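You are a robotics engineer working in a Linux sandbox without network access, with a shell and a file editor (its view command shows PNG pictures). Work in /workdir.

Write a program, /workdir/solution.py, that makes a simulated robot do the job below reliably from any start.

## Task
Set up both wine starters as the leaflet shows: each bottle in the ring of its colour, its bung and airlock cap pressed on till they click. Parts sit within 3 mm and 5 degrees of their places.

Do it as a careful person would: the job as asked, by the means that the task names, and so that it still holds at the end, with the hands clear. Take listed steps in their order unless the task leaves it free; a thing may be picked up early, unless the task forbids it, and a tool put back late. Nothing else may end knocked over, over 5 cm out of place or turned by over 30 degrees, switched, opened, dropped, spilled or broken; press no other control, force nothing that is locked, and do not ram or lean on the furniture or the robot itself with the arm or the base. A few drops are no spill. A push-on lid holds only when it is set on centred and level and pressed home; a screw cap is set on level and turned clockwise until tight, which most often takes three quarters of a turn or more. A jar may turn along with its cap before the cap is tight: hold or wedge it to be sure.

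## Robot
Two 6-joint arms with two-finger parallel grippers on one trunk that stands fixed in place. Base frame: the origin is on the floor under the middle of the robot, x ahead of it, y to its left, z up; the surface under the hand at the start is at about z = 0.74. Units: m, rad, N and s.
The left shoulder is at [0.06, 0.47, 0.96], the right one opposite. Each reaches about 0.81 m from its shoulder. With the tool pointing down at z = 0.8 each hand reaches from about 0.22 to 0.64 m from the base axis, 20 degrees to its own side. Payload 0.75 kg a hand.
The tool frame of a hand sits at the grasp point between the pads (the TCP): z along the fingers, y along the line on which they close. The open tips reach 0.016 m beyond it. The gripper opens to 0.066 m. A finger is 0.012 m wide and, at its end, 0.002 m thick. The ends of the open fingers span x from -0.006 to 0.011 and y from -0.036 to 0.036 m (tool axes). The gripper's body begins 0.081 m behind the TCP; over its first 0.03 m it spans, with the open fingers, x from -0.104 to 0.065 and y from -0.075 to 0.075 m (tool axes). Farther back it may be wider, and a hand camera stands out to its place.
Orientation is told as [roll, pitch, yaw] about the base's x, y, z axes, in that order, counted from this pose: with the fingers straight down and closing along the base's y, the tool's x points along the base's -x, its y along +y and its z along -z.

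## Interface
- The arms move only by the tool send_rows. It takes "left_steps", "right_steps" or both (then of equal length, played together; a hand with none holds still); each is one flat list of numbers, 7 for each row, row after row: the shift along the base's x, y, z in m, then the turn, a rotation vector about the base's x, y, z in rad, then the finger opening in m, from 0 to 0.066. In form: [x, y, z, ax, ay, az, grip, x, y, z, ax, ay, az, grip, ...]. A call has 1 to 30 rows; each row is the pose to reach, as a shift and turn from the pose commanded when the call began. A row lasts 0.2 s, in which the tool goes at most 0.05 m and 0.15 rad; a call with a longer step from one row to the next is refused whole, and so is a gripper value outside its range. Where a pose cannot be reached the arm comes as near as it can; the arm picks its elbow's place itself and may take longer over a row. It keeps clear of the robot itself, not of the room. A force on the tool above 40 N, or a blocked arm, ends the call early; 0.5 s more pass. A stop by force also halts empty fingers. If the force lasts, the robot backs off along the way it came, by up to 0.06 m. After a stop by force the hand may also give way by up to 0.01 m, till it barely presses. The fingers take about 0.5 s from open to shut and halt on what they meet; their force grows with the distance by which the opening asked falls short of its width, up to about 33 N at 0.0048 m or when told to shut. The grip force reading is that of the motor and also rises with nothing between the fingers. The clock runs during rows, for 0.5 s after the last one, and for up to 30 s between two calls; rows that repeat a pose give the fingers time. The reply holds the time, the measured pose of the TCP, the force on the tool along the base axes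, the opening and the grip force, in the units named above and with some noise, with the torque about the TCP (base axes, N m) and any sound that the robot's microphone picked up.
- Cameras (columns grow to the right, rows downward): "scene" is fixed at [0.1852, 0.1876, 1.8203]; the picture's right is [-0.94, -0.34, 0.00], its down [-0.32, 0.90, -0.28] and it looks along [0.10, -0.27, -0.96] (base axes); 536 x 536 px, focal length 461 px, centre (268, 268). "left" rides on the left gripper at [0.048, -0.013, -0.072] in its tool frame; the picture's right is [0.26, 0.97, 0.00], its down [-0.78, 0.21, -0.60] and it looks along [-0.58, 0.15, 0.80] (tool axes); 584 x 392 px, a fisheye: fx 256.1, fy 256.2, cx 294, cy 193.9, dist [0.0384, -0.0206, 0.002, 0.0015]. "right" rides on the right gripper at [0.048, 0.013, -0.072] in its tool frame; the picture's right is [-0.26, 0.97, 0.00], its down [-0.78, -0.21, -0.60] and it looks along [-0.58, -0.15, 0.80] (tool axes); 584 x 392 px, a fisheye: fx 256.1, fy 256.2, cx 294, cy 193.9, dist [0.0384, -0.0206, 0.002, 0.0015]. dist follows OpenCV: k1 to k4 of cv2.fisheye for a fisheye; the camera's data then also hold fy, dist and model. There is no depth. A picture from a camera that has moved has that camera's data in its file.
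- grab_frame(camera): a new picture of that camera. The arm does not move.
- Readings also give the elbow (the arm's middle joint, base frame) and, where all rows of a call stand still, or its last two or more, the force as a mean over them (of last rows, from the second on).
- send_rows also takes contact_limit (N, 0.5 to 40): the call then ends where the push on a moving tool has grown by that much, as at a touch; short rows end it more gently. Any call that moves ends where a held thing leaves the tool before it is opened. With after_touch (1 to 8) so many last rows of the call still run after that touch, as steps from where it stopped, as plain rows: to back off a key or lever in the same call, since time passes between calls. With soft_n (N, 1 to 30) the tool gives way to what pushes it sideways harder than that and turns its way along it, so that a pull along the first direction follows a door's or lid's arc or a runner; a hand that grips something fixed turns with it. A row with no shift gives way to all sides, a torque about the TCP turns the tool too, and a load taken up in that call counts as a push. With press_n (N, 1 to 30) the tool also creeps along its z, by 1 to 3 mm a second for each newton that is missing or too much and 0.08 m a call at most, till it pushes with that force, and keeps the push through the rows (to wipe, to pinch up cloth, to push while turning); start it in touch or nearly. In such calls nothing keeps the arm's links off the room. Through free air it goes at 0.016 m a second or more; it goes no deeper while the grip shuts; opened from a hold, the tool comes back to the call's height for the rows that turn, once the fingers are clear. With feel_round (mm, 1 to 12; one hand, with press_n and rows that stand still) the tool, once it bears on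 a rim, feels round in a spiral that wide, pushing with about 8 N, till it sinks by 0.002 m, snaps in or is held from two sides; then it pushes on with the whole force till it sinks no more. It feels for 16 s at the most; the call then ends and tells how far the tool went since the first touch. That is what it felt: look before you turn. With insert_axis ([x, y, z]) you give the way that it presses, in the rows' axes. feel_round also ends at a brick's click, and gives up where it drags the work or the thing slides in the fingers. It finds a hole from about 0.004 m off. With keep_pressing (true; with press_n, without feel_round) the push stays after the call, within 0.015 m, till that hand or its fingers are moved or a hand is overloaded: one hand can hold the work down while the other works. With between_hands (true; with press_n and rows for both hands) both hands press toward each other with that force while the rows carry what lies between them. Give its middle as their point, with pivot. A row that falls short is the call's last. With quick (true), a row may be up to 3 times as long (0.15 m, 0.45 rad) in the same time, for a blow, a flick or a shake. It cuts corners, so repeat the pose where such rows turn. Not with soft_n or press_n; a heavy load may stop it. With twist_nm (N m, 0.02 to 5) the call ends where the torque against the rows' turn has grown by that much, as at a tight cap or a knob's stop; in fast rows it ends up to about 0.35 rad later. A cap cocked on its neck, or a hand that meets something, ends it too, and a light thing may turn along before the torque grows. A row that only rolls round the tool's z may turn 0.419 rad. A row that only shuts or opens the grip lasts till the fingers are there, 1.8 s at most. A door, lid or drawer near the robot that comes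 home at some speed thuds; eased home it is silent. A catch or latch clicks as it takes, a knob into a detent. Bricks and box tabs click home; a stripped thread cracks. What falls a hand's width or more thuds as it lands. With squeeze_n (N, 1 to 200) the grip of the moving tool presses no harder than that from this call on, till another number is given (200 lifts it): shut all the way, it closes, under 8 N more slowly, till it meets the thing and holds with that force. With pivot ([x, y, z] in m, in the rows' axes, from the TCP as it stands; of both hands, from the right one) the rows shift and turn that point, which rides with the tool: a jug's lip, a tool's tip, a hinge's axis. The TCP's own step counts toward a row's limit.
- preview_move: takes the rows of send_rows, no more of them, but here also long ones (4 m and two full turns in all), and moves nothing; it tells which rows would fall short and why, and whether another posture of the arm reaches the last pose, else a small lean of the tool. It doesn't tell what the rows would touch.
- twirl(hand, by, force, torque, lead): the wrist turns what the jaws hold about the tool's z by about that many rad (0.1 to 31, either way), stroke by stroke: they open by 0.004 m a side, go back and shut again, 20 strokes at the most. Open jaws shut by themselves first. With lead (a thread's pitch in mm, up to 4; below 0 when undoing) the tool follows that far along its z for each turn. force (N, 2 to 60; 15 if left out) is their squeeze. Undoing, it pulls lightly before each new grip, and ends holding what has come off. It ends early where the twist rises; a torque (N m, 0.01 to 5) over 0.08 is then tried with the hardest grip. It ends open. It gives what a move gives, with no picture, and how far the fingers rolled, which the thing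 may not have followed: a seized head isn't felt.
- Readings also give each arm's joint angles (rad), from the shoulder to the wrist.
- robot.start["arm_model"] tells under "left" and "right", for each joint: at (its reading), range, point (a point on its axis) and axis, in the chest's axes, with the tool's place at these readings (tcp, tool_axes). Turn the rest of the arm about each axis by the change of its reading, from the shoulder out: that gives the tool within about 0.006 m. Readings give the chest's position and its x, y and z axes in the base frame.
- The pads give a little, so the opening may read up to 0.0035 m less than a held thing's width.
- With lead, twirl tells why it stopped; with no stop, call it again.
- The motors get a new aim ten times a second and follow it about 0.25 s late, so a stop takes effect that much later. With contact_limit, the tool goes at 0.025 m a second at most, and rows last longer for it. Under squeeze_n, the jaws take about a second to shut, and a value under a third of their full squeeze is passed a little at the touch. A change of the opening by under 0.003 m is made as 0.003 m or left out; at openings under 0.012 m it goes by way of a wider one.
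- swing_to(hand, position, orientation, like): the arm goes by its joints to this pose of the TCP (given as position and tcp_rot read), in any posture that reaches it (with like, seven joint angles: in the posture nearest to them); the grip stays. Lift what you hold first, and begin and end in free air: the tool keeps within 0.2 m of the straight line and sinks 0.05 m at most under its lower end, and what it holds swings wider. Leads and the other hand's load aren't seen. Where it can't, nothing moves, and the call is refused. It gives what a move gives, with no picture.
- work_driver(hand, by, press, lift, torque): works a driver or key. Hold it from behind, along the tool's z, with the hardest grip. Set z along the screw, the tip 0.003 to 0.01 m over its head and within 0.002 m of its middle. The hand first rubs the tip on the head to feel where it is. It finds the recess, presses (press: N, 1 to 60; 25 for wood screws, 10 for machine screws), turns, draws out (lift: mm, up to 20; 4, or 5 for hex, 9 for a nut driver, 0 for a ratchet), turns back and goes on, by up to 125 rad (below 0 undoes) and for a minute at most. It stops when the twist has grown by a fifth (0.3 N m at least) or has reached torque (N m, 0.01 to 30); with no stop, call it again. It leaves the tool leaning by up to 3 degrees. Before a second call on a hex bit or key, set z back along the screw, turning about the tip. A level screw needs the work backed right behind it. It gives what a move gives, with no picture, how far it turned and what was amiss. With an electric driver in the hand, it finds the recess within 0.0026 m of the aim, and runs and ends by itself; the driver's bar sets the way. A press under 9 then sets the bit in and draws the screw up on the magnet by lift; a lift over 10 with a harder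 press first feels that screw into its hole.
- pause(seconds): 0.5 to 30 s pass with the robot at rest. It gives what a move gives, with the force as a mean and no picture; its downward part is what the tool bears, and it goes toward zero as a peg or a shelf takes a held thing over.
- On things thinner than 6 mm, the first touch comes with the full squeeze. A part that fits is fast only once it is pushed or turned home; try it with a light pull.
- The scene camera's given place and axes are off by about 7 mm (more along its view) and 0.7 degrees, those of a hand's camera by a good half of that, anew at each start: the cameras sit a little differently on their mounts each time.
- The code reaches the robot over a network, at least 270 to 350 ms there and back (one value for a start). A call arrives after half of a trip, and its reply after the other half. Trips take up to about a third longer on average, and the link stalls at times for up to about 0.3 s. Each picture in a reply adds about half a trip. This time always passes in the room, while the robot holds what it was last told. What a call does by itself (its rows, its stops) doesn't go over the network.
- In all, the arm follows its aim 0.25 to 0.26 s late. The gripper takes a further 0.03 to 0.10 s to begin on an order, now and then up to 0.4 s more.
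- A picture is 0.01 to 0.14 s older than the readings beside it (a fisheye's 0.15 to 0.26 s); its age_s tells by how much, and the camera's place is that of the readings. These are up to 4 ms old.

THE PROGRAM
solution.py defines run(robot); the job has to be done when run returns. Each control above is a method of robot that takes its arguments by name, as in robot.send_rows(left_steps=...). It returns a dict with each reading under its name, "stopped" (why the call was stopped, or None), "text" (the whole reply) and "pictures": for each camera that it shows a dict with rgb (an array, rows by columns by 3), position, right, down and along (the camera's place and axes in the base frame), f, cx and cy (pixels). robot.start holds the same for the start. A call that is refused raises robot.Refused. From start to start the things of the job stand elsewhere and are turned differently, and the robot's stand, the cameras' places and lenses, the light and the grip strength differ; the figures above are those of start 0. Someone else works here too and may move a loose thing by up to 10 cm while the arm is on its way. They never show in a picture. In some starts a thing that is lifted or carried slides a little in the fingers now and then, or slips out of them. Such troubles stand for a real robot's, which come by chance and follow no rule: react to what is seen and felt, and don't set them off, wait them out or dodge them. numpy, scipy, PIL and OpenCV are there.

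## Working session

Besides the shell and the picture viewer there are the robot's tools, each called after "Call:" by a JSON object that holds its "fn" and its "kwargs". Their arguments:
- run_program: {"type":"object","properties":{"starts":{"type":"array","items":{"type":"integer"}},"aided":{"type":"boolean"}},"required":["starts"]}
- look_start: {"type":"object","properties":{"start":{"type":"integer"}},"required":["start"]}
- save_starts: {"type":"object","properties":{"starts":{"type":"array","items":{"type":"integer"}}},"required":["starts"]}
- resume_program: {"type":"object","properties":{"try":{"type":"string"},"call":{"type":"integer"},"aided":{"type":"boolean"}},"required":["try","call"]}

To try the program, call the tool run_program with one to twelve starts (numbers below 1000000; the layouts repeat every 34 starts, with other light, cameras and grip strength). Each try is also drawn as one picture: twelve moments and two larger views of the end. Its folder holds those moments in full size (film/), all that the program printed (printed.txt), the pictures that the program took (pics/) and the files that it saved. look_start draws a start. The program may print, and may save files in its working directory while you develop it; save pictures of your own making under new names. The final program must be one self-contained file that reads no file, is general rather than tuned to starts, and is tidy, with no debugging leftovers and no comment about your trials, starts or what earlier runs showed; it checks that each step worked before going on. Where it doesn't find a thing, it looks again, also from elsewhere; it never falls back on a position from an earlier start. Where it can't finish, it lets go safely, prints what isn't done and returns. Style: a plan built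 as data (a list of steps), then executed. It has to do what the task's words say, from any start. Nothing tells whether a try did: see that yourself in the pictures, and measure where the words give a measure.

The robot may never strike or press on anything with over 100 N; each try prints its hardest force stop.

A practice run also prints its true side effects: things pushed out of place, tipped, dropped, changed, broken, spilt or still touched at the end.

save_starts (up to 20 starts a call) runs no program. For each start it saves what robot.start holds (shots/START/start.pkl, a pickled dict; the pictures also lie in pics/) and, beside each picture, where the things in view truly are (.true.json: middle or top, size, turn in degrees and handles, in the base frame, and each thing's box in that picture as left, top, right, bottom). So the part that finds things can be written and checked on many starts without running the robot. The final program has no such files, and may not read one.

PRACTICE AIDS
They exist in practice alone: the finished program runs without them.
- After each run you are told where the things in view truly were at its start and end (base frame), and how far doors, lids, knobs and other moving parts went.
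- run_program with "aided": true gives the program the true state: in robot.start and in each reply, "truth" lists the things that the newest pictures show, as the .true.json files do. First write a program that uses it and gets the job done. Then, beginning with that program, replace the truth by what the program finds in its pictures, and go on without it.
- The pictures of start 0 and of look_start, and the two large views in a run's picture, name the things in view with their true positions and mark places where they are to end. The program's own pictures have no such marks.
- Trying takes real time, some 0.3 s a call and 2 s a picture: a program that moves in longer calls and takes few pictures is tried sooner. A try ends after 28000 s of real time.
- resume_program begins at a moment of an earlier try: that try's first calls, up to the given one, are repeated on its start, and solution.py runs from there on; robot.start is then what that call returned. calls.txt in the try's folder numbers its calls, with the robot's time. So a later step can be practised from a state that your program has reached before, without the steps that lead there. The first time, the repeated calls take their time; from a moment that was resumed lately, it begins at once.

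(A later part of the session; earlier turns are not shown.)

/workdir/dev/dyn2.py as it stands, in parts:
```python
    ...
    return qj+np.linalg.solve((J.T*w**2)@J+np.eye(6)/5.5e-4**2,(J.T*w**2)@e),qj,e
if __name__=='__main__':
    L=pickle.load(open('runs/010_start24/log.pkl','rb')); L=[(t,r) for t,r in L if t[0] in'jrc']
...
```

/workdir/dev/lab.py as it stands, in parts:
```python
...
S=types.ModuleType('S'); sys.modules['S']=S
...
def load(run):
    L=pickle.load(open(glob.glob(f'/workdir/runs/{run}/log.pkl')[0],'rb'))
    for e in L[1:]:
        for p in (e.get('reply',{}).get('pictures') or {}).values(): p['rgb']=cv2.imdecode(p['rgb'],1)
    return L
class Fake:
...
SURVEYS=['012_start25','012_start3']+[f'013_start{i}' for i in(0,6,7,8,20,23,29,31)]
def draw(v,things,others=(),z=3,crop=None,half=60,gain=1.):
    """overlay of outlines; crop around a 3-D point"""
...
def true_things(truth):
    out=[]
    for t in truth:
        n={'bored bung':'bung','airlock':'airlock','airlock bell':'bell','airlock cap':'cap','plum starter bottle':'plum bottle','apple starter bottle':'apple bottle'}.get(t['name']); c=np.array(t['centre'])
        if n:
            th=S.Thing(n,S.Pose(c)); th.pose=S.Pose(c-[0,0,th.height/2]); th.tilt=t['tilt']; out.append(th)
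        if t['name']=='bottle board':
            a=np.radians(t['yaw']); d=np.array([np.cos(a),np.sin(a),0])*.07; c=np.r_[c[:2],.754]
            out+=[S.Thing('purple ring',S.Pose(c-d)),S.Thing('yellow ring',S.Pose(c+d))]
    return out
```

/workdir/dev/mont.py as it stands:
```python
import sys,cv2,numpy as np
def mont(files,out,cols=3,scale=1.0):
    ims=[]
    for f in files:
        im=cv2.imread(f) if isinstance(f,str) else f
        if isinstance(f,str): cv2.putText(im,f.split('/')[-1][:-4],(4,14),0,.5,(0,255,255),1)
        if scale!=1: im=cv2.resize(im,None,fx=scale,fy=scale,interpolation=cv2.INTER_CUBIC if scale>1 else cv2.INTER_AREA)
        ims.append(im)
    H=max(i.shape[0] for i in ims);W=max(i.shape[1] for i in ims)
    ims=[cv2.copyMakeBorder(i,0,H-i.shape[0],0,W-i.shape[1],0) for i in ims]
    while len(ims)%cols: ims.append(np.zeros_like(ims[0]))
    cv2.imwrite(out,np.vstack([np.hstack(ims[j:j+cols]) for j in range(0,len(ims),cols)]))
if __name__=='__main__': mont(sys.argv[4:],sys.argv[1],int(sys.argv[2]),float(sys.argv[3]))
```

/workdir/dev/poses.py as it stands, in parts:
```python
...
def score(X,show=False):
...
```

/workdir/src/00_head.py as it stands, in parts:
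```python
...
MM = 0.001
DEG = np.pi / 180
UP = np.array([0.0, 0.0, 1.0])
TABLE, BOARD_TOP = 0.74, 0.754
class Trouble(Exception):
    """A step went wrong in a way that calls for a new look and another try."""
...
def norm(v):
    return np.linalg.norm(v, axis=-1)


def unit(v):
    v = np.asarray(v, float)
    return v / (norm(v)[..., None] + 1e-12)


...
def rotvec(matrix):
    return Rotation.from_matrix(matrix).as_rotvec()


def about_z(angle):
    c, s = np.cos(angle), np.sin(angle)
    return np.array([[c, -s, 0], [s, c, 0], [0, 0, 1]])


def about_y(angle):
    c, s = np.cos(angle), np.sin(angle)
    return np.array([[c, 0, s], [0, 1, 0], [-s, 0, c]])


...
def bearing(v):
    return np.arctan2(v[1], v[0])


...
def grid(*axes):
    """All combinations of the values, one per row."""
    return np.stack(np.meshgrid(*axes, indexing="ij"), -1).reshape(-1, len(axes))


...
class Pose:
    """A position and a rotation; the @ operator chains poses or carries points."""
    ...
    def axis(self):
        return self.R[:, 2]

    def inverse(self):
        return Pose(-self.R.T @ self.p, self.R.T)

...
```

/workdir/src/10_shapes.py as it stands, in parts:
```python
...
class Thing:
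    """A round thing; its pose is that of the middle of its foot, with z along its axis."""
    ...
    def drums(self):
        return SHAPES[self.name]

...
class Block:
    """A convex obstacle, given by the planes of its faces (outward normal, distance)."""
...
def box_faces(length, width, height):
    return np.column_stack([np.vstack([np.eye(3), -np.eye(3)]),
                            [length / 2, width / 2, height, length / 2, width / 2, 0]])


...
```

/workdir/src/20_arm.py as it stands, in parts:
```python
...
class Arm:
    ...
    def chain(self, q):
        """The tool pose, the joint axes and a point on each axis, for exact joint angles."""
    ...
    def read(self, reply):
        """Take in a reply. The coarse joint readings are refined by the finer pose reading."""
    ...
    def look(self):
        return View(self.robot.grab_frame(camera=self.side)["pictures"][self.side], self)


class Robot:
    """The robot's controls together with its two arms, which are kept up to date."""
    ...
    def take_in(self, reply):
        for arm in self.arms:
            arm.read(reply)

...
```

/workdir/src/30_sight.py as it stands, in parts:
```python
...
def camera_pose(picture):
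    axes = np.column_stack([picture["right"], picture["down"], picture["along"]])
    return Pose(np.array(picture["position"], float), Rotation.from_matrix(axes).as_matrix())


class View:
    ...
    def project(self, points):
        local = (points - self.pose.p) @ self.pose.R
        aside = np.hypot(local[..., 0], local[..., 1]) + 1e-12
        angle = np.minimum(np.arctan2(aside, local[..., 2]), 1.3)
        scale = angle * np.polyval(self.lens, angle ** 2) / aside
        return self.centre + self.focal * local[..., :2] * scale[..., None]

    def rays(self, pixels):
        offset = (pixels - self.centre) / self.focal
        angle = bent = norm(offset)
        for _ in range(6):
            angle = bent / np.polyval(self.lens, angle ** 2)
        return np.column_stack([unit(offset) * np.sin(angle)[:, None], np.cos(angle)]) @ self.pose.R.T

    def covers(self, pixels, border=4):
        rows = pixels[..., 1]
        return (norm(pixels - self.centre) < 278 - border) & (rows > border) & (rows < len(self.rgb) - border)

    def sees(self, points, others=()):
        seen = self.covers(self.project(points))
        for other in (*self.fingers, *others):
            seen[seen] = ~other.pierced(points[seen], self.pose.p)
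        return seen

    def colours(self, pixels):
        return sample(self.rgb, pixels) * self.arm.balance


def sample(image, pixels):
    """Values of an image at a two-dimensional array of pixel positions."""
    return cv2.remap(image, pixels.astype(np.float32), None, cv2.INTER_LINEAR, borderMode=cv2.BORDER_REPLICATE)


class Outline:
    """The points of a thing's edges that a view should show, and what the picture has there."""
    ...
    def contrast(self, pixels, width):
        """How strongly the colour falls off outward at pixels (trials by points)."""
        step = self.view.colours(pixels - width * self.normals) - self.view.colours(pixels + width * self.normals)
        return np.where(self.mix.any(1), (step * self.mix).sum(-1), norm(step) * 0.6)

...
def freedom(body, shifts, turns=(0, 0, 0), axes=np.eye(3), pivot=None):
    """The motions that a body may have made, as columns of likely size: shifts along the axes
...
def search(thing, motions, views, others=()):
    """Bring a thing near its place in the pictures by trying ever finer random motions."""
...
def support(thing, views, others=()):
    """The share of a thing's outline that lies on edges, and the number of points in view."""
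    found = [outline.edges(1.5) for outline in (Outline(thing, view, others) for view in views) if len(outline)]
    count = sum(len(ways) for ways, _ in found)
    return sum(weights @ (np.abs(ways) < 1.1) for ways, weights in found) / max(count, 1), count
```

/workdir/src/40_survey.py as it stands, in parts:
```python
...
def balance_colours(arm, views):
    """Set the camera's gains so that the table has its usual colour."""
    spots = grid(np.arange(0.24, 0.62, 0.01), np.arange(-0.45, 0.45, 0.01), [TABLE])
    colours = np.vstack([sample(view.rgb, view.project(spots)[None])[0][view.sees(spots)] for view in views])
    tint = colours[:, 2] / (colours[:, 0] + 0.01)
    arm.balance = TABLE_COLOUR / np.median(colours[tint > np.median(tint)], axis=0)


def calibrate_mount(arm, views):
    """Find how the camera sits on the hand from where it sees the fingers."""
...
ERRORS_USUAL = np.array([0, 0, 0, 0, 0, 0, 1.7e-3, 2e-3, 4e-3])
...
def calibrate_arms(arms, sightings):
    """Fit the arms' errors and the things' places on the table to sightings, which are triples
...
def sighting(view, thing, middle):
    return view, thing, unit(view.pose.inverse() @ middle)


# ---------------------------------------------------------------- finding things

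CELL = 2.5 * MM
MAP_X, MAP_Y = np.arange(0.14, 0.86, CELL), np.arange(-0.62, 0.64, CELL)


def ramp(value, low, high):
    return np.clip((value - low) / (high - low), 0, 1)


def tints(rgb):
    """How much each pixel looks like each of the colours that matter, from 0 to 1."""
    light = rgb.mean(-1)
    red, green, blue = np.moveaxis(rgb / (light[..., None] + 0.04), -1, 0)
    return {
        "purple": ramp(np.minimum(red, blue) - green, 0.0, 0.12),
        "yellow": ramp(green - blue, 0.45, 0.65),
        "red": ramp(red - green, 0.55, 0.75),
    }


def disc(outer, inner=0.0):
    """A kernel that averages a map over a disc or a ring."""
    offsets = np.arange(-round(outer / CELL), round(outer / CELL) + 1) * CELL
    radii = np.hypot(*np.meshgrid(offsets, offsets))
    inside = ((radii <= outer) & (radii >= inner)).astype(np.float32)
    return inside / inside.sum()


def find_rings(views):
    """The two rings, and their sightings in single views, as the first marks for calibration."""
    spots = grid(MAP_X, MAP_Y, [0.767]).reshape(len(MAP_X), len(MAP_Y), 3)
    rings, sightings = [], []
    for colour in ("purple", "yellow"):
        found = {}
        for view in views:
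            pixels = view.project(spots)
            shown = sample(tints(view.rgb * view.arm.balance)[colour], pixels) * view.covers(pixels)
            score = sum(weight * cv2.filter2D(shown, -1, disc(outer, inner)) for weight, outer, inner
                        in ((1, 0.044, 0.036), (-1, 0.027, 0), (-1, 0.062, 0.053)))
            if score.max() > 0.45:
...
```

```bash
cd /workdir && python - <<'E'
s=open('src/40_survey.py').read()
s=s[:s.index('# ---------------------------------------------------------------- finding things')]
s+='''# ---------------------------------------------------------------- finding things

CELL = 3 * MM
MAP_X, MAP_Y = np.arange(0.14, 0.9, CELL), np.arange(-0.62, 0.66, CELL)
# Red less green and green less blue, as shares of the brightness, and the brightness; their spreads.
LOOKS = {
    "table": ((-0.16, -0.16, 0.36), (0.08, 0.08, 0.17)),
    "purple": ((0.28, -0.42, 0.3), (0.15, 0.22, 0.3)),
    "yellow": ((0.24, 0.75, 0.47), (0.15, 0.25, 0.35)),
    "plum bottle": ((0.15, -0.06, 0.3), (0.11, 0.12, 0.25)),
    "apple bottle": ((0.23, 0.44, 0.45), (0.12, 0.17, 0.3)),
    "bung": ((0.73, 0.18, 0.35), (0.2, 0.12, 0.3)),
    "cap": ((1.17, 0.06, 0.3), (0.28, 0.14, 0.3)),
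    "airlock": ((-0.11, -0.06, 0.7), (0.08, 0.08, 0.27)),
    "bell": ((0, 0, 0.78), (0.07, 0.08, 0.33)),
    "paper": ((0, 0.01, 0.78), (0.08, 0.1, 0.35)),
    "block": ((0.16, 0.2, 0.5), (0.07, 0.08, 0.2)),
}
BAND_COLOURS = {"plum bottle": "purple", "apple bottle": "yellow"}
LEAFLET_WIDTH, LEAFLET_DEPTH, LEAFLET_HEIGHT = 0.42, 0.193, 0.265


def likeness(rgb, look):
    """How much colours resemble a look, from 0 to 1."""
    red, green, blue = np.moveaxis(rgb, -1, 0)
    light = (red + green + blue) / 3
    features = (red - green) / (light + 0.04), (green - blue) / (light + 0.04), light
    distance = sum(((value - usual) / spread) ** 2 for value, usual, spread in zip(features, *LOOKS[look]))
    return 1 / (1 + distance ** 3)


class TableMap:
    """Level layers above the table that tell in what share of the views a place has some look."""

    def __init__(self, views):
        self.views, self.layers = views, {}
        pixels = grid(np.arange(0, 392, 4), np.arange(0, 584, 4))[:, ::-1]
        self.clear = [view.sees(view.pose.p + 0.3 * view.rays(pixels)).reshape(98, 146).astype(np.float32)
                      for view in views]

    def singly(self, look, height):
        """For each view, the layer's likeness to a look, and where the view shows the layer."""
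        if height not in self.layers:
            spots = grid(MAP_X, MAP_Y, [TABLE + height]).reshape(len(MAP_X), len(MAP_Y), 3).astype(np.float32)
            pixels = [view.project(spots) for view in self.views]
            self.layers = {height: [(view.colours(at), (sample(clear, at / 4) > 0.9) & view.covers(at))
                                    for view, clear, at in zip(self.views, self.clear, pixels)]}
        return [(likeness(colours, look) * shown, shown) for colours, shown in self.layers[height]]

    def layer(self, look, height):
        total, count = np.sum(self.singly(look, height), axis=0)
        return total / (count + 0.7)


def averaged(layer, inside, reach):
    """The mean of a layer over a region round each place; inside tells which offsets it holds."""
    offsets = np.arange(-round(reach / CELL), round(reach / CELL) + 1) * CELL
    kernel = inside(*np.meshgrid(offsets, offsets, indexing="ij")).astype(np.float32)
    return cv2.filter2D(layer, -1, kernel / kernel.sum(), borderType=cv2.BORDER_CONSTANT)


def over_disc(layer, outer, inner=0.0):
    return averaged(layer, lambda x, y: (np.hypot(x, y) <= outer) & (np.hypot(x, y) >= inner), outer)


def over_strip(layer, heading, ahead, aside):
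    """The mean over offsets that lie in one range ahead and in another to either side."""
    def inside(x, y):
        forward, across = x * np.cos(heading) + y * np.sin(heading), np.abs(y * np.cos(heading) - x * np.sin(heading))
        return (forward >= ahead[0]) & (forward <= ahead[1]) & (across >= aside[0]) & (across <= aside[1])
    return averaged(layer, inside, np.hypot(np.abs(ahead).max(), aside[1]))


def summits(score, least, count=1):
    """The best places of a map, on the table."""
    rows, columns = np.nonzero((score == ndimage.maximum_filter(score, 9)) & (score > least))
    order = np.argsort(-score[rows, columns])[:count]
    return [np.array([MAP_X[row], MAP_Y[column], TABLE]) for row, column in zip(rows[order], columns[order])]


def find_rings(views):
    """The two rings with their sightings, from single views, which need not agree yet."""
    table, rings, sightings = TableMap(views), [], []
    for colour in BAND_COLOURS.values():
        found = [(view, place) for view, (layer, _) in zip(views, table.singly(colour, 0.027))
                 for place in summits(over_disc(layer, 0.044, 0.036) - over_disc(layer, 0.027)
                                      - over_disc(layer, 0.062, 0.053), 0.42)]
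        if len(found) < 3:
            raise Trouble(f"the {colour} ring is not to be seen")
        middle = np.median([place for _, place in found], axis=0)
        rings.append(Thing(colour + " ring", Pose(middle + (BOARD_TOP - TABLE) * UP)))
        sightings += [sighting(view, rings[-1], place + 0.027 * UP) for view, place in found]
    return rings, sightings


def best_turned(score, headings, least):
    """The pose on the table where a score, which is a map for each heading, is highest."""
    heading = max(headings, key=lambda heading: score(heading).max())
    return [Pose(place, about_z(heading)) for place in summits(score(heading), least)]


def find_furniture(table):
    """The leaflet, by the foot of its face, and the drilled block."""
    top, paper = table.layer("table", 0), table.layer("paper", 0)
    half = LEAFLET_WIDTH / 2

    def leaflet_score(heading):
        return (over_strip(paper, heading, (0.003, 0.02), (0, half)) * over_strip(top, heading, (-0.02, -0.003), (0, half))
                * (1 - over_strip(paper, heading, (0, 0.02), (half + 0.005, half + 0.04))) ** 2)

    wood = table.layer("block", 0.026)

    def block_score(heading):
        return over_strip(wood, heading, (-0.028, 0.028), (0, 0.06))

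    slope = unit([LEAFLET_HEIGHT, 0, LEAFLET_DEPTH / 2])
    tent = np.array([[-slope[0], 0, slope[2], 0], [*slope, LEAFLET_DEPTH * slope[0]], [0, 1, 0, half], [0, -1, 0, half],
                     [0, 0, 1, LEAFLET_HEIGHT]])
    return ([Block(pose, tent) for pose in best_turned(leaflet_score, np.arange(-76, 77, 2) * DEG, 0.2)]
            + [Block(pose, box_faces(0.056, 0.12, 0.028))
               for pose in best_turned(block_score, np.arange(0, 180, 6) * DEG, 0.3)])


def resting_poses(name, place):
    """The ways in which a part may rest with its middle over a place, the usual one first."""
    part = Thing(name, Pose(place))
    yield part.pose
    if name not in BAND_COLOURS:
        yield Pose(place + part.height * UP, about_y(np.pi))
    if name in ("bung", "airlock", "bell"):
        for heading in np.arange(0, 360, 30) * DEG:
            axes = about_z(heading) @ about_y(np.pi / 2)
            yield Pose(place + part.radius * UP - part.height / 2 * axes[:, 2], axes)


def on_table(thing, spread):
    """The freedom of a thing that rests on the table."""
    if abs(thing.pose.axis[2]) > 0.7:
        return freedom(thing, [spread, spread, 0.5 * MM])
    axes = about_z(bearing(thing.pose.axis))
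    return freedom(thing, [spread, spread, 1 * MM], [0, 6 * DEG, 12 * DEG], axes, thing.middle)


def identify(name, place, views, others):
    """The part of that name near a place as it rests best in the views, and how well it shows."""
    views = sorted((view for view in views if view.sees(place[None] + 0.02 * UP)[0]),
                   key=lambda view: norm(view.pose.p - place))[:5]
    best, best_share = None, 0
    for pose in resting_poses(name, place):
        part = Thing(name, pose)
        motions = on_table(part, 5 * MM)
        search(part, motions, views, others)
        fit({part: motions}, views, others, (3, 2, 1.5))
        share, count = support(part, views, others)
        if count > 30 and share > best_share + 0.03:
            best, best_share = part, share
        if best_share > 0.7:
            break
    return best, best_share


def candidates(name, table):
    """Places on the table that have the look of a part, the likeliest first."""
    if name in BAND_COLOURS:
        return summits(over_disc(table.layer(name, 0.06), 0.024) * over_disc(table.layer(BAND_COLOURS[name], 0.133), 0.02),
                       0.03, 3)
    part = Thing(name, Pose(np.zeros(3)))
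    heights = {"bung": [0.02], "cap": [0.009], "bell": [0.016], "airlock": [0.05, 0.018]}[name]
    layers = [table.layer(name, height) for height in heights]
    return summits(np.max([over_disc(layer, 0.8 * part.radius) - over_disc(layer, 2.2 * part.radius, 1.6 * part.radius)
                           for layer in layers], axis=0), 0.15, 5)


'''
open('src/40_survey.py','w').write(s)
E
cat > dev/x7.py <<'E'
from lab import *
ims=[]
for run in SURVEYS:
    robot,V,truth,L=views(run); T=true_things(truth); t=time.time()
    vs=V[:8]+V[10:18]
    for arm in robot.arms:
        own=[v for v in vs if v.arm is arm]; arm.errors=S.ERRORS_USUAL.copy()
        S.balance_colours(arm,own); S.calibrate_mount(arm,own)
    for v in V: v.place()
    rings,si=S.find_rings(vs); t1=time.time()-t
    r=S.calibrate_arms(robot.arms,si)
    for v in V: v.place()
    table=S.TableMap(vs); F=S.find_furniture(table); t2=time.time()-t
    print(run,len(si),[( (b.pose@[.0965*(len(b.faces)==5),0,0])[:2],round(np.degrees(S.bearing(b.pose.R[:,0])))) for b in F],[(u['centre'][:2],u['yaw']+90) for u in truth if 'leaf' in u['name'] or 'block' in u['name']])
    for name in('plum bottle','apple bottle','bung','cap','airlock','bell'):
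        out=[]
        for c in S.candidates(name,table):
            d=min(S.norm((u.middle-c)[:2]) for u in T if u.name==name)
            if min(b.distance(c+[0,0,.01]) for b in F)<0: out.append(f'in {d*1e3:.0f}'); continue
            p,sh=S.identify(name,c,vs,rings)
            out.append(f'{d*1e3:.0f}mm s{sh:.2f} z{p.pose.axis[2]:.0f}' if p else 'none')
        print('   ',name,out)
    print('   times',round(t1,1),round(t2,1),round(time.time()-t,1))
    m=np.dstack([table.layer('table',0)*.5+table.layer('bell',.016)*.5,table.layer('airlock',.05),table.layer('bung',.02)+table.layer('cap',.009)+table.layer('block',.026)*.5])
    ims.append((np.clip(m[::-1,::-1],0,1)*255).astype(np.uint8))
mont(ims,'/workdir/v/m.png',4)
E
cd dev && python x7.py
```

```text
012_start25 16 [(array([0.58, 0.41]), 48), (array([0.61, 0.01]), 48)] [([0.58, 0.407], 48.0), ([0.608, 0.007], 45.0)]
    plum bottle ['3mm s0.31 z1']
    apple bottle ['4mm s0.41 z1', '126mm s0.14 z1']
    bung ['3mm s0.84 z1', '6mm s0.81 z1']
    cap ['6mm s0.65 z1', '4mm s0.66 z1']
    airlock ['1mm s0.51 z1', '2mm s0.48 z1', '90mm s0.15 z-1', 'in 615', '78mm s0.17 z-1']
    bell ['2mm s0.63 z1', '3mm s0.74 z1', 'none', 'in 535', '492mm s0.40 z0']
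   times 1.2 3.3 18.6
012_start3 16 [(array([ 0.8 , -0.12]), -4), (array([ 0.58, -0.27]), 174)] [([0.585, -0.275], 0.0), ([0.808, -0.115], -4.0)]
    plum bottle ['10mm s0.27 z1']
    apple bottle ['10mm s0.51 z1']
    bung ['4mm s0.91 z1', '4mm s0.89 z1']
    cap ['3mm s0.79 z1', '3mm s0.56 z-1']
    airlock ['7mm s0.50 z1', '5mm s0.58 z1']
    bell ['6mm s0.53 z1', '3mm s0.78 z1', '257mm s0.47 z0', '350mm s0.46 z-0', '371mm s0.52 z-0']
   times 1.3 3.7 14.9
013_start0 19 [(array([ 0.78, -0.08]), 4), (array([ 0.45, -0.31]), 12)] [([0.45, -0.309], 14.0), ([0.786, -0.075], 4.0)]
    plum bottle ['9mm s0.27 z1']
    apple bottle ['5mm s0.48 z1']
    bung ['6mm s0.92 z1', '4mm s0.74 z1']
    cap ['3mm s0.84 z1', '8mm s0.62 z1']
    airlock ['11mm s0.67 z-0', '5mm s0.74 z1']
    bell ['3mm s0.84 z1', '2mm s0.93 z1', 'in 215', '254mm s0.61 z-0', 'in 242']
   times 1.4 3.9 10.4
013_start6 18 [(array([ 0.79, -0.11]), -2), (array([ 0.56, -0.36]), 174)] [([0.576, -0.364], -1.0), ([0.806, -0.099], -1.0)]
    plum bottle ['12mm s0.22 z1']
    apple bottle ['4mm s0.42 z1']
    bung ['9mm s0.91 z1', '6mm s0.73 z1']
    cap ['7mm s0.76 z1', '3mm s0.75 z1']
    airlock ['8mm s0.62 z1', '22mm s0.58 z1']
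    bell ['3mm s0.78 z1', '7mm s0.77 z1', '345mm s0.47 z0', '501mm s0.47 z1', 'in 367']
   times 1.4 3.9 14.1
013_start7 19 [(array([ 0.76, -0.03]), 2), (array([ 0.49, -0.27]), 0)] [([0.485, -0.275], 0.0), ([0.753, -0.045], 2.0)]
    plum bottle ['5mm s0.36 z1']
    apple bottle ['5mm s0.36 z1']
    bung ['6mm s0.82 z1', '8mm s0.94 z1']
    cap ['2mm s0.82 z1', '5mm s0.52 z1']
    airlock ['8mm s0.67 z1', '6mm s0.65 z1', '412mm s0.19 z-0', '497mm s0.29 z-1']
    bell ['6mm s0.76 z1', '3mm s0.77 z1', '429mm s0.49 z1', '361mm s0.52 z0', '977mm s0.52 z0']
   times 1.3 3.4 17.2
013_start8 21 [(array([0.71, 0.07]), -8), (array([ 0.44, -0.27]), 6)] [([0.435, -0.275], 0.0), ([0.708, 0.068], -7.0)]
    plum bottle ['2mm s0.28 z1']
    apple bottle ['4mm s0.55 z1']
    bung ['3mm s0.82 z1', '7mm s0.81 z1']
    cap ['5mm s0.89 z1', '6mm s0.77 z1']
    airlock ['1mm s0.74 z1', '4mm s0.71 z1', '555mm s0.30 z-0', '703mm s0.21 z-0', '517mm s0.29 z-0']
    bell ['4mm s0.97 z1', '9mm s0.90 z1', '682mm s0.44 z0', '1132mm s0.33 z-0', '579mm s0.44 z0']
   times 1.3 3.4 15.2
013_start20 23 [(array([0.73, 0.09]), 0), (array([ 0.48, -0.27]), 0)] [([0.485, -0.275], 0.0), ([0.725, 0.089], 0.0)]
    plum bottle ['3mm s0.17 z1']
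    apple bottle ['5mm s0.40 z1']
    bung ['3mm s0.64 z1', '3mm s0.85 z1']
    cap ['3mm s0.93 z1', '2mm s0.75 z1']
    airlock ['4mm s0.72 z1', '4mm s0.66 z1', 'in 597', 'in 570', '49mm s0.30 z0']
    bell ['1mm s0.67 z1', '327mm s0.62 z0', '6mm s0.60 z1', 'in 457', '428mm s0.54 z-0']
   times 1.3 3.6 16.8
013_start23 19 [(array([0.81, 0.02]), 2), (array([ 0.53, -0.27]), 6)] [([0.535, -0.275], 0.0), ([0.823, 0.015], 1.0)]
    plum bottle ['16mm s0.33 z1']
    apple bottle ['12mm s0.46 z1']
    bung ['8mm s0.96 z1', '8mm s0.93 z1']
    cap ['2mm s0.99 z1', '2mm s0.93 z1']
    airlock ['8mm s0.75 z1', '9mm s0.71 z1', '392mm s0.25 z-1', '208mm s0.26 z-0', 'in 417']
    bell ['5mm s0.93 z1', '10mm s0.98 z1', '493mm s0.50 z-0', '394mm s0.51 z1', 'in 544']
   times 1.1 3.4 12.7
013_start29 20 [(array([ 0.7 , -0.16]), 4), (array([ 0.43, -0.32]), 0)] [([0.435, -0.325], 0.0), ([0.705, -0.171], 3.0)]
    plum bottle ['10mm s0.25 z1']
    apple bottle ['9mm s0.43 z1']
    bung ['2mm s0.84 z1', '2mm s0.81 z1']
    cap ['2mm s0.89 z1', '4mm s0.88 z1']
    airlock ['6mm s0.65 z1', '1mm s0.72 z1']
    bell ['1mm s0.68 z1', '8mm s0.75 z1', '830mm s0.28 z-0', 'in 83', '429mm s0.37 z0']
   times 1.1 3.2 10.3
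013_start31 23 [(array([0.7 , 0.02]), -2), (array([ 0.43, -0.27]), 0)] [([0.435, -0.275], 0.0), ([0.711, 0.015], -2.0)]
    plum bottle ['15mm s0.22 z1']
    apple bottle ['4mm s0.41 z1']
    bung ['5mm s0.93 z1', '6mm s0.92 z1']
    cap ['8mm s0.93 z1', '8mm s0.99 z1']
    airlock ['9mm s0.82 z1', '8mm s0.78 z1']
    bell ['6mm s0.83 z1', '6mm s0.78 z1', '665mm s0.32 z1', '797mm s0.35 z0', 'in 262']
   times 1.2 3.1 7.4
```

View /workdir/v/m.png

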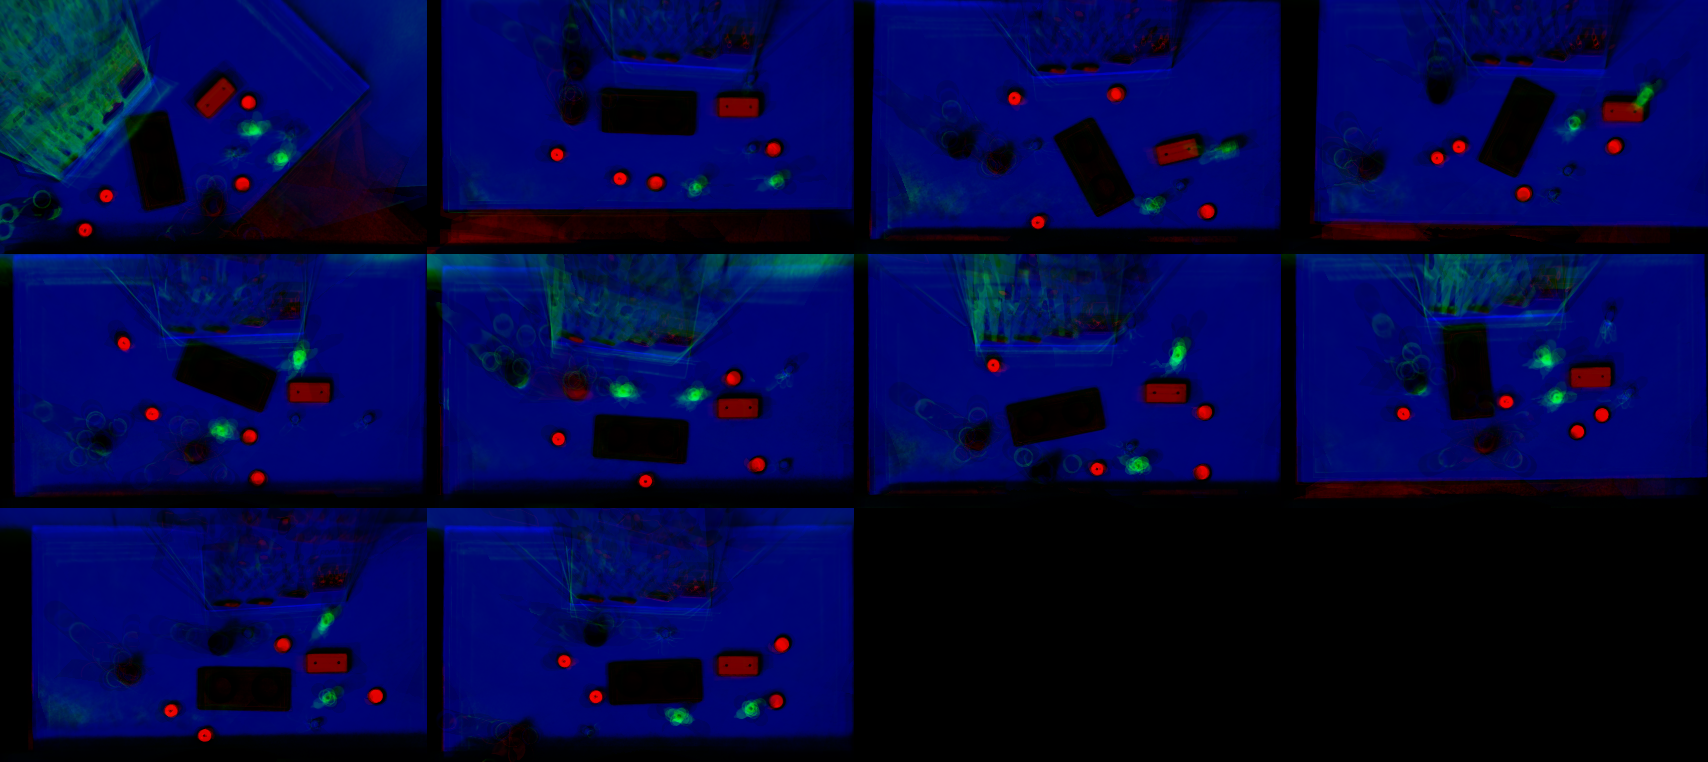

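```bash
cd /workdir && cat >> dev/lab.py <<'E'
def calibrated(run):
    robot,V,truth,L=views(run); T=true_things(truth)
    for a,(e,p,R,b) in zip(robot.arms,pickle.load(open(f'/workdir/dev/c_{run}.pkl','rb'))): a.errors=e; a.mount=S.Pose(p,R); a.balance=b
    for v in V: v.place()
    return robot,V,T,truth
E
cat > dev/x8.py <<'E'
from lab import *
ims=[]
for run,name,n in(('013_start20','plum bottle',4),('013_start8','apple bottle',4),('013_start6','airlock',4)):
    robot,V,T,truth=calibrated(run)
    u=[t for t in T if t.name==name]; u=max(u,key=lambda t:t.tilt); print([t for t in truth if t['tilt']])
    f=S.freedom(u,[.007,.007,0]); S.search(u,f,V,T); S.fit({u:f},V,T)
    vs=[v for v in V if v.sees(u.pose@np.array([[0,0,0],[0,0,u.height],[0,0,u.height/2]]),[t for t in T if t is not u]).all()]
    vs=sorted(vs,key=lambda v:-abs(S.norm(v.project(u.pose.p)-v.project(u.pose@[0,0,u.height]))))[:n]
    h=55 if 'bottle' in name else 36
    ims+=[cv2.resize(draw(v,[u],T,z=4 if h>40 else 6,crop=u.middle+[0,0,.01],half=h),(440,440)) for v in vs]
mont(ims,'/workdir/v/m.png',4)
E
cd dev && python x8.py
```

```text
[]
[]
[{'name': 'airlock', 'centre': [0.609, -0.42, 0.783], 'size': [0.035, 0.035, 0.078], 'yaw': -19.0, 'tilt': 4, 'foot_top_z': [0.742, 0.823]}]
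```

View /workdir/v/m.png

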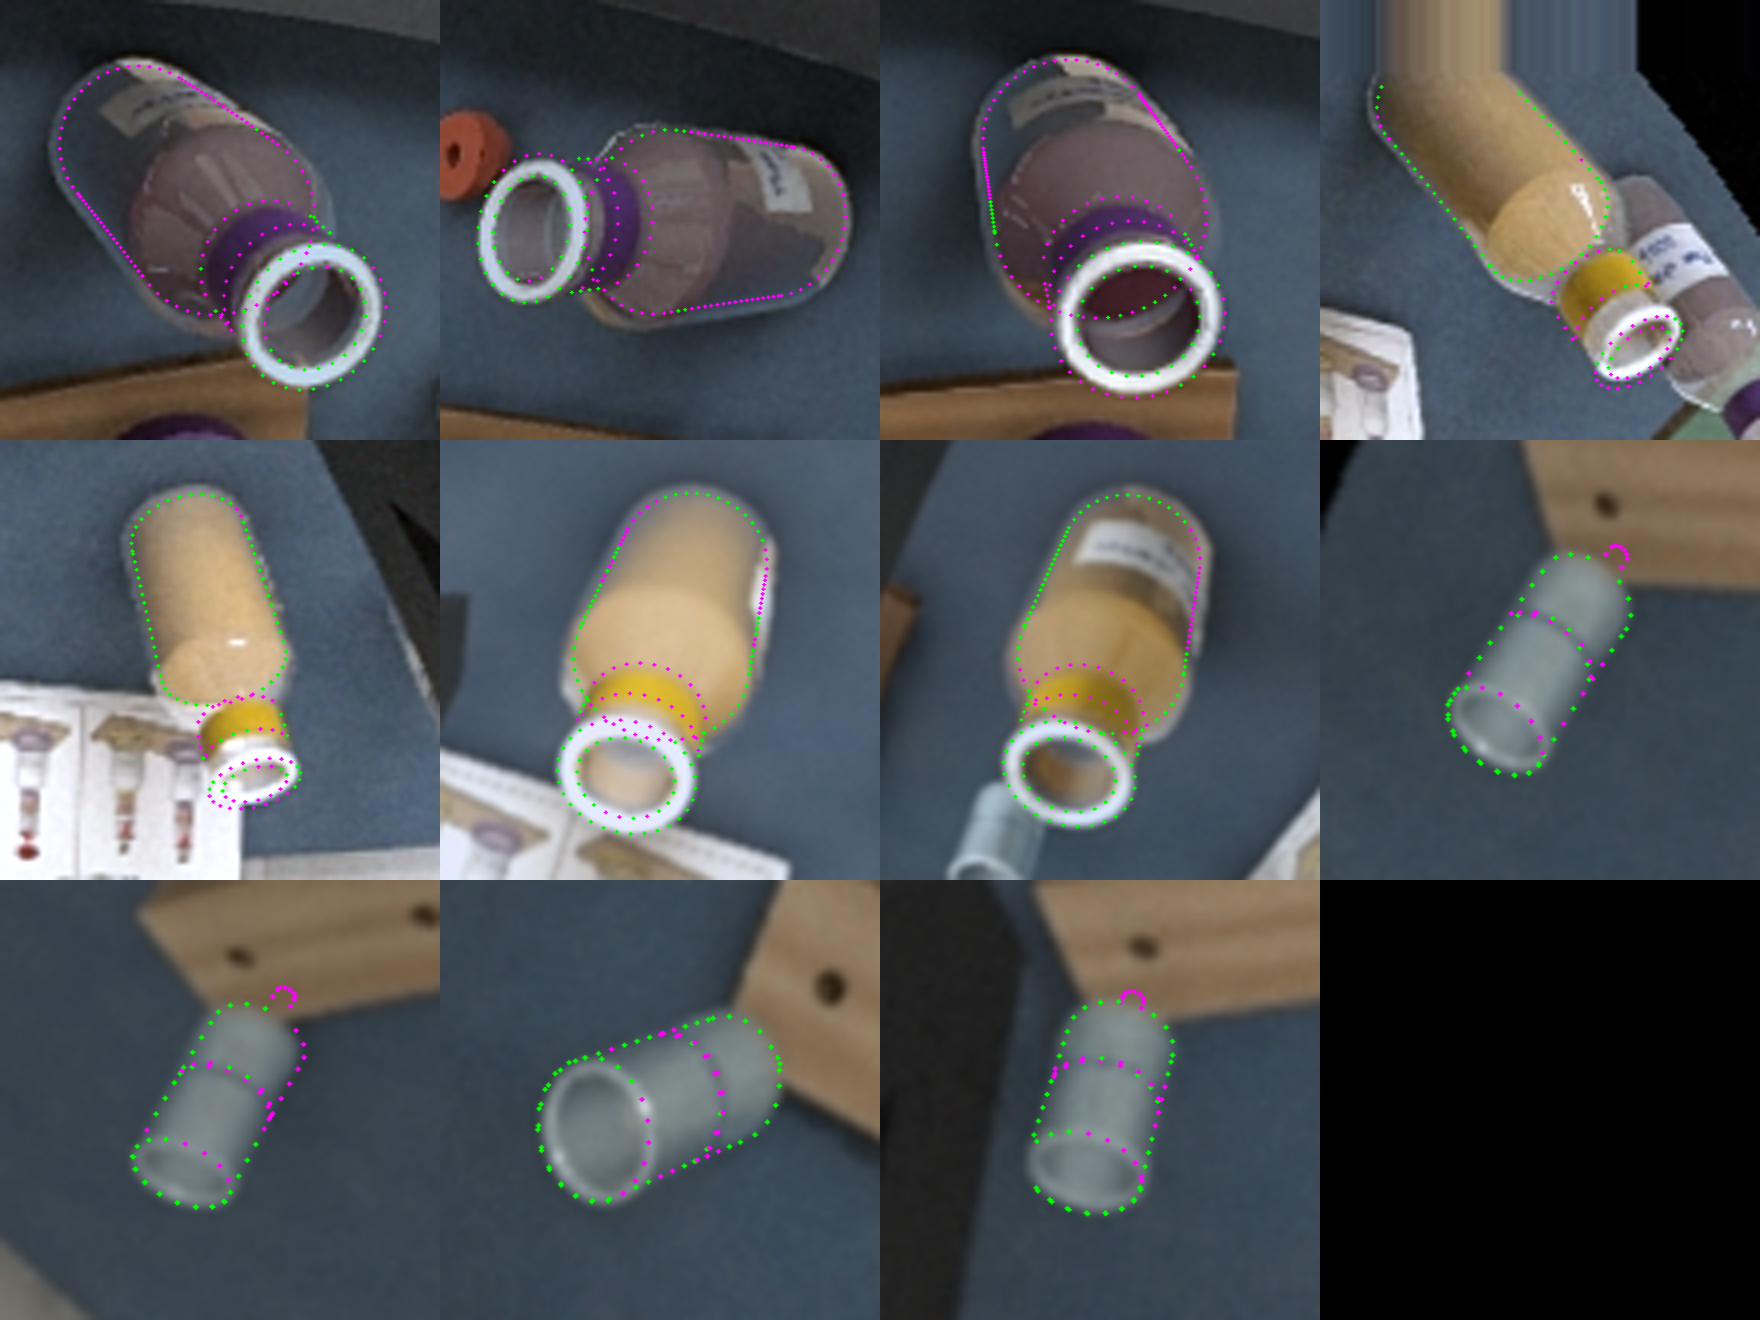

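```bash
cd /workdir && cat > dev/dims.py <<'E'
from lab import *
from dataclasses import replace
def score(items,i,width=1.0,part=None):
    tot=0;n=0
    for u,v,others in items:
        class One:
            middle,height,radius=u.middle,u.height,u.radius
            def lines(s,view):
                keep=S.drum_edges
                S.drum_edges=lambda d,e,sp: keep(d,e,sp) if d is u.drums[i] else iter(())
                try: return list(u.lines(view))
                finally: S.drum_edges=keep
        o=One()
        if not o.lines(v): continue
        O=S.Outline(o,v,[t for t in others if t is not u])
        if len(O): tot+=np.tanh(O.contrast(O.pixels[None],width)/.2).sum(); n+=len(O)
    return tot/max(n,1)
def scan(names,items,i,fields,span,step,apply=True):
    base={n:S.SHAPES[n] for n in names}; ds=np.arange(-span,span+1e-6,step); sc=[]
    def put(d):
        for n in names:
            D=list(base[n]); D[i]=replace(D[i],**{f:round(getattr(D[i],f)+d,2) for f in fields}); S.SHAPES[n]=tuple(D)
    for d in ds: put(d); sc.append(score(items,i))
    k=int(np.argmax(sc)); d=ds[k]
    if 0<k<len(ds)-1: d+=step*.5*(sc[k-1]-sc[k+1])/(sc[k-1]-2*sc[k]+sc[k+1])
    put(d if apply else 0); print('  ',names[0],i,fields,'d',round(d,2),'->',round(getattr(base[names[0]][i],fields[0])+d,2),np.round(sc,2))
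if __name__=='__main__':
    data=[calibrated(r) for r in SURVEYS[:8]]
    for rnd in range(2):
        I={}
        for robot,V,T,truth in data:
            for u in T:
                if getattr(u,'tilt',0) or not('bottle' in u.name or 'ring' in u.name or 'airlock' in u.name): continue
                f=S.freedom(u,[.007,.007,0])
                if not rnd: S.search(u,f,V,T)
                S.fit({u:f},V,T)
                I.setdefault(u.name.split()[-1],[]).extend((u,v,T) for v in sorted([v for v in V if v.sees(u.middle[None])[0]],key=lambda v:S.norm(v.pose.p-u.middle))[:5])
        B=['plum bottle','apple bottle']; R=['purple ring','yellow ring']; sp=[6,2][rnd]; st=[1.5,.5][rnd]
        for i,f in((1,['bottom']),(1,['top']),(1,['radius']),(0,['top']),(0,['radius']),(0,['bottom']),(2,['top','bottom']),(2,['radius']),(2,['bore'])): scan(B,I['bottle'],i,f,sp/(3 if f[0] in('radius','bore') else 1),st/(3 if f[0] in('radius','bore') else 1))
        for f in('radius','bore','top','bottom'): scan(R,I['ring'],0,[f],2,.5)
        for i,f in((1,['radius']),(1,['bottom']),(2,['top','bottom']),(3,['radius']),(3,['bore']),(3,['top','bottom'])): scan(['airlock'],I['airlock'],i,f,2,.5)
E
cd dev && time python dims.py
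```

```text
   plum bottle 1 ['bottom'] d 6.0 -> 130.0 [0.1  0.1  0.11 0.12 0.14 0.16 0.17 0.19 0.19]
   plum bottle 1 ['top'] d 6.0 -> 148.0 [0.06 0.09 0.13 0.16 0.19 0.22 0.25 0.26 0.27]
   plum bottle 1 ['radius'] d -0.29 -> 19.21 [0.19 0.23 0.26 0.27 0.27 0.25 0.23 0.19 0.15]
   plum bottle 0 ['top'] d 2.76 -> 94.76 [0.14 0.15 0.16 0.16 0.17 0.17 0.17 0.17 0.17]
   plum bottle 0 ['radius'] d -0.35 -> 30.15 [0.15 0.16 0.17 0.17 0.17 0.17 0.16 0.15 0.13]
   plum bottle 0 ['bottom'] d 6.0 -> 10.0 [0.17 0.17 0.17 0.17 0.17 0.17 0.17 0.18 0.18]
   plum bottle 2 ['top', 'bottom'] d -1.41 -> 156.59 [0.38 0.54 0.67 0.72 0.68 0.56 0.39 0.23 0.11]
   plum bottle 2 ['radius'] d -0.57 -> 19.93 [0.61 0.69 0.73 0.74 0.72 0.68 0.62 0.55 0.48]
   plum bottle 2 ['bore'] d 0.2 -> 14.7 [0.62 0.66 0.7  0.72 0.74 0.73 0.71 0.67 0.6 ]
   purple ring 0 ['radius'] d 0.38 -> 43.38 [0.42 0.44 0.47 0.48 0.49 0.49 0.49 0.47 0.46]
   purple ring 0 ['bore'] d -0.46 -> 36.04 [0.47 0.48 0.49 0.49 0.49 0.48 0.47 0.46 0.44]
   purple ring 0 ['top'] d -0.12 -> 17.88 [0.49 0.49 0.49 0.49 0.49 0.49 0.49 0.49 0.48]
   purple ring 0 ['bottom'] d 0.87 -> 0.87 [0.49 0.49 0.49 0.49 0.49 0.49 0.49 0.49 0.49]
   airlock 1 ['radius'] d 0.27 -> 17.27 [0.44 0.5  0.56 0.62 0.66 0.66 0.62 0.56 0.47]
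   airlock 1 ['bottom'] d 2.0 -> 23.0 [0.65 0.65 0.66 0.66 0.66 0.66 0.67 0.67 0.67]
   airlock 2 ['top', 'bottom'] d -2.0 -> 46.1 [0. 0. 0. 0. 0. 0. 0. 0. 0.]
   airlock 3 ['radius'] d 0.76 -> 18.06 [0.   0.   0.   0.   0.57 0.62 0.62 0.58 0.5 ]
   airlock 3 ['bore'] d -2.0 -> 13.3 [0.63 0.63 0.63 0.63 0.63 0.63 0.63 0.63 0.63]
   airlock 3 ['top', 'bottom'] d -1.05 -> 76.95 [0.64 0.65 0.66 0.65 0.63 0.45 0.41 0.37 0.33]
   plum bottle 1 ['bottom'] d -0.08 -> 129.92 [0.27 0.27 0.27 0.27 0.27 0.27 0.27 0.26 0.26]
   plum bottle 1 ['top'] d -0.82 -> 147.18 [0.27 0.27 0.28 0.28 0.27 0.27 0.26 0.26 0.25]
   plum bottle 1 ['radius'] d -0.1 -> 19.11 [0.26 0.27 0.27 0.28 0.28 0.27 0.27 0.27 0.26]
   plum bottle 0 ['top'] d 0.49 -> 95.25 [0.17 0.17 0.17 0.18 0.18 0.18 0.18 0.18 0.17]
   plum bottle 0 ['radius'] d -0.03 -> 30.12 [0.17 0.17 0.17 0.18 0.18 0.18 0.17 0.17 0.17]
   plum bottle 0 ['bottom'] d 2.0 -> 12.0 [0.18 0.18 0.18 0.18 0.18 0.18 0.18 0.18 0.18]
   plum bottle 2 ['top', 'bottom'] d -0.17 -> 156.42 [0.67 0.71 0.73 0.74 0.75 0.74 0.72 0.69 0.65]
   plum bottle 2 ['radius'] d -0.0 -> 19.93 [0.72 0.73 0.74 0.75 0.75 0.75 0.74 0.73 0.72]
   plum bottle 2 ['bore'] d 0.02 -> 14.72 [0.73 0.74 0.74 0.75 0.75 0.75 0.74 0.74 0.73]
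   purple ring 0 ['radius'] d 0.08 -> 43.46 [0.44 0.46 0.48 0.49 0.49 0.49 0.48 0.47 0.45]
   purple ring 0 ['bore'] d -0.17 -> 35.87 [0.47 0.48 0.49 0.49 0.49 0.49 0.48 0.47 0.45]
   purple ring 0 ['top'] d -0.17 -> 17.71 [0.49 0.49 0.49 0.49 0.49 0.49 0.49 0.49 0.48]
   purple ring 0 ['bottom'] d 0.38 -> 1.25 [0.49 0.49 0.49 0.49 0.49 0.49 0.49 0.49 0.49]
   airlock 1 ['radius'] d 0.07 -> 17.34 [0.45 0.52 0.59 0.65 0.67 0.66 0.61 0.54 0.45]
   airlock 1 ['bottom'] d 0.82 -> 23.82 [0.66 0.66 0.67 0.67 0.67 0.67 0.67 0.67 0.67]
   airlock 2 ['top', 'bottom'] d -2.0 -> 44.1 [0. 0. 0. 0. 0. 0. 0. 0. 0.]
   airlock 3 ['radius'] d 0.18 -> 18.24 [0.   0.   0.   0.59 0.67 0.65 0.59 0.5  0.39]
   airlock 3 ['bore'] d -2.0 -> 11.3 [0.67 0.67 0.67 0.67 0.67 0.67 0.67 0.67 0.67]
   airlock 3 ['top', 'bottom'] d -0.05 -> 76.9 [0.62 0.64 0.65 0.66 0.67 0.66 0.64 0.41 0.39]
real	1m17.416s
user	1m14.029s
sys	0m0.843s
```

```bash
cd /workdir/dev && cat > x9.py <<'E'
from lab import *
D=[]
for run in SURVEYS[:5]:
    L=load(run); robot=S.Robot(Fake(L)); told=[a.mount for a in robot.arms]
    for e in L[1:]:
        r=e.get('reply') or {}
        if 'left_position' in r: robot.take_in(r)
        if e['name']=='grab_frame' and e['kw']['camera'] in('left','right'):
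            i=e['kw']['camera']=='right'; a=robot.arms[i]; p=r['pictures'][e['kw']['camera']]
            T=S.camera_pose(p)@told[i].inverse(); U=a.chain(a.q)[0]; D.append(np.r_[(T.p-U.p)*1e3,np.degrees(S.rotvec(T.R@U.R.T))])
D=np.array(D); print(D.std(0),abs(D).max(0)); print({k:v for k,v in p.items() if k!='rgb'}); print([k for k in r])
P=pickle.load(open('/workdir/runs/010_start24/prev.pkl','rb')); print(type(P),len(P)); print(P[:3] if isinstance(P,list) else list(P.items())[:3])
E
python x9.py | cut -c1-1500
```

```text
[0.55 0.44 0.31 0.07 0.07 0.05] [1.62 1.37 0.83 0.2  0.25 0.15]
{'position': array([ 0.28, -0.02,  1.09]), 'right': array([-0.46,  0.88,  0.15]), 'down': array([0.34, 0.02, 0.94]), 'along': array([ 0.82,  0.48, -0.31]), 'f': 256.1, 'cx': 294.0, 'cy': 193.9, 'fy': 256.2, 'dist': array([ 0.04, -0.02,  0.  ,  0.  ]), 'model': 'fisheye', 'age_s': 0.213}
['stopped', 'text', 'taken', 'truth', 'pictures']
<class 'list'> 36
[(0.0, 0, 0, "left hand would fall short: row 17, 18, 19, 20, 21, 22 (row 17: the arm would meet the robot's body; short by 0.004 m and 0.0 rad; no clear posture reaches the last pose from here)"), (0.0, 0, -0.5, "left hand would fall short: row 18, 19, 20, 21, 22 (row 18: the arm would meet the robot's body; short by 0.011 m and 0.0 rad; no clear posture reaches the last pose from here)"), (0.0, 0, 0.5, "left hand would fall short: row 18, 19, 20, 21, 22 (row 18: the arm would meet the robot's body; short by 0.007 m and 0.0 rad; no clear posture reaches the last pose from here)")]
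```

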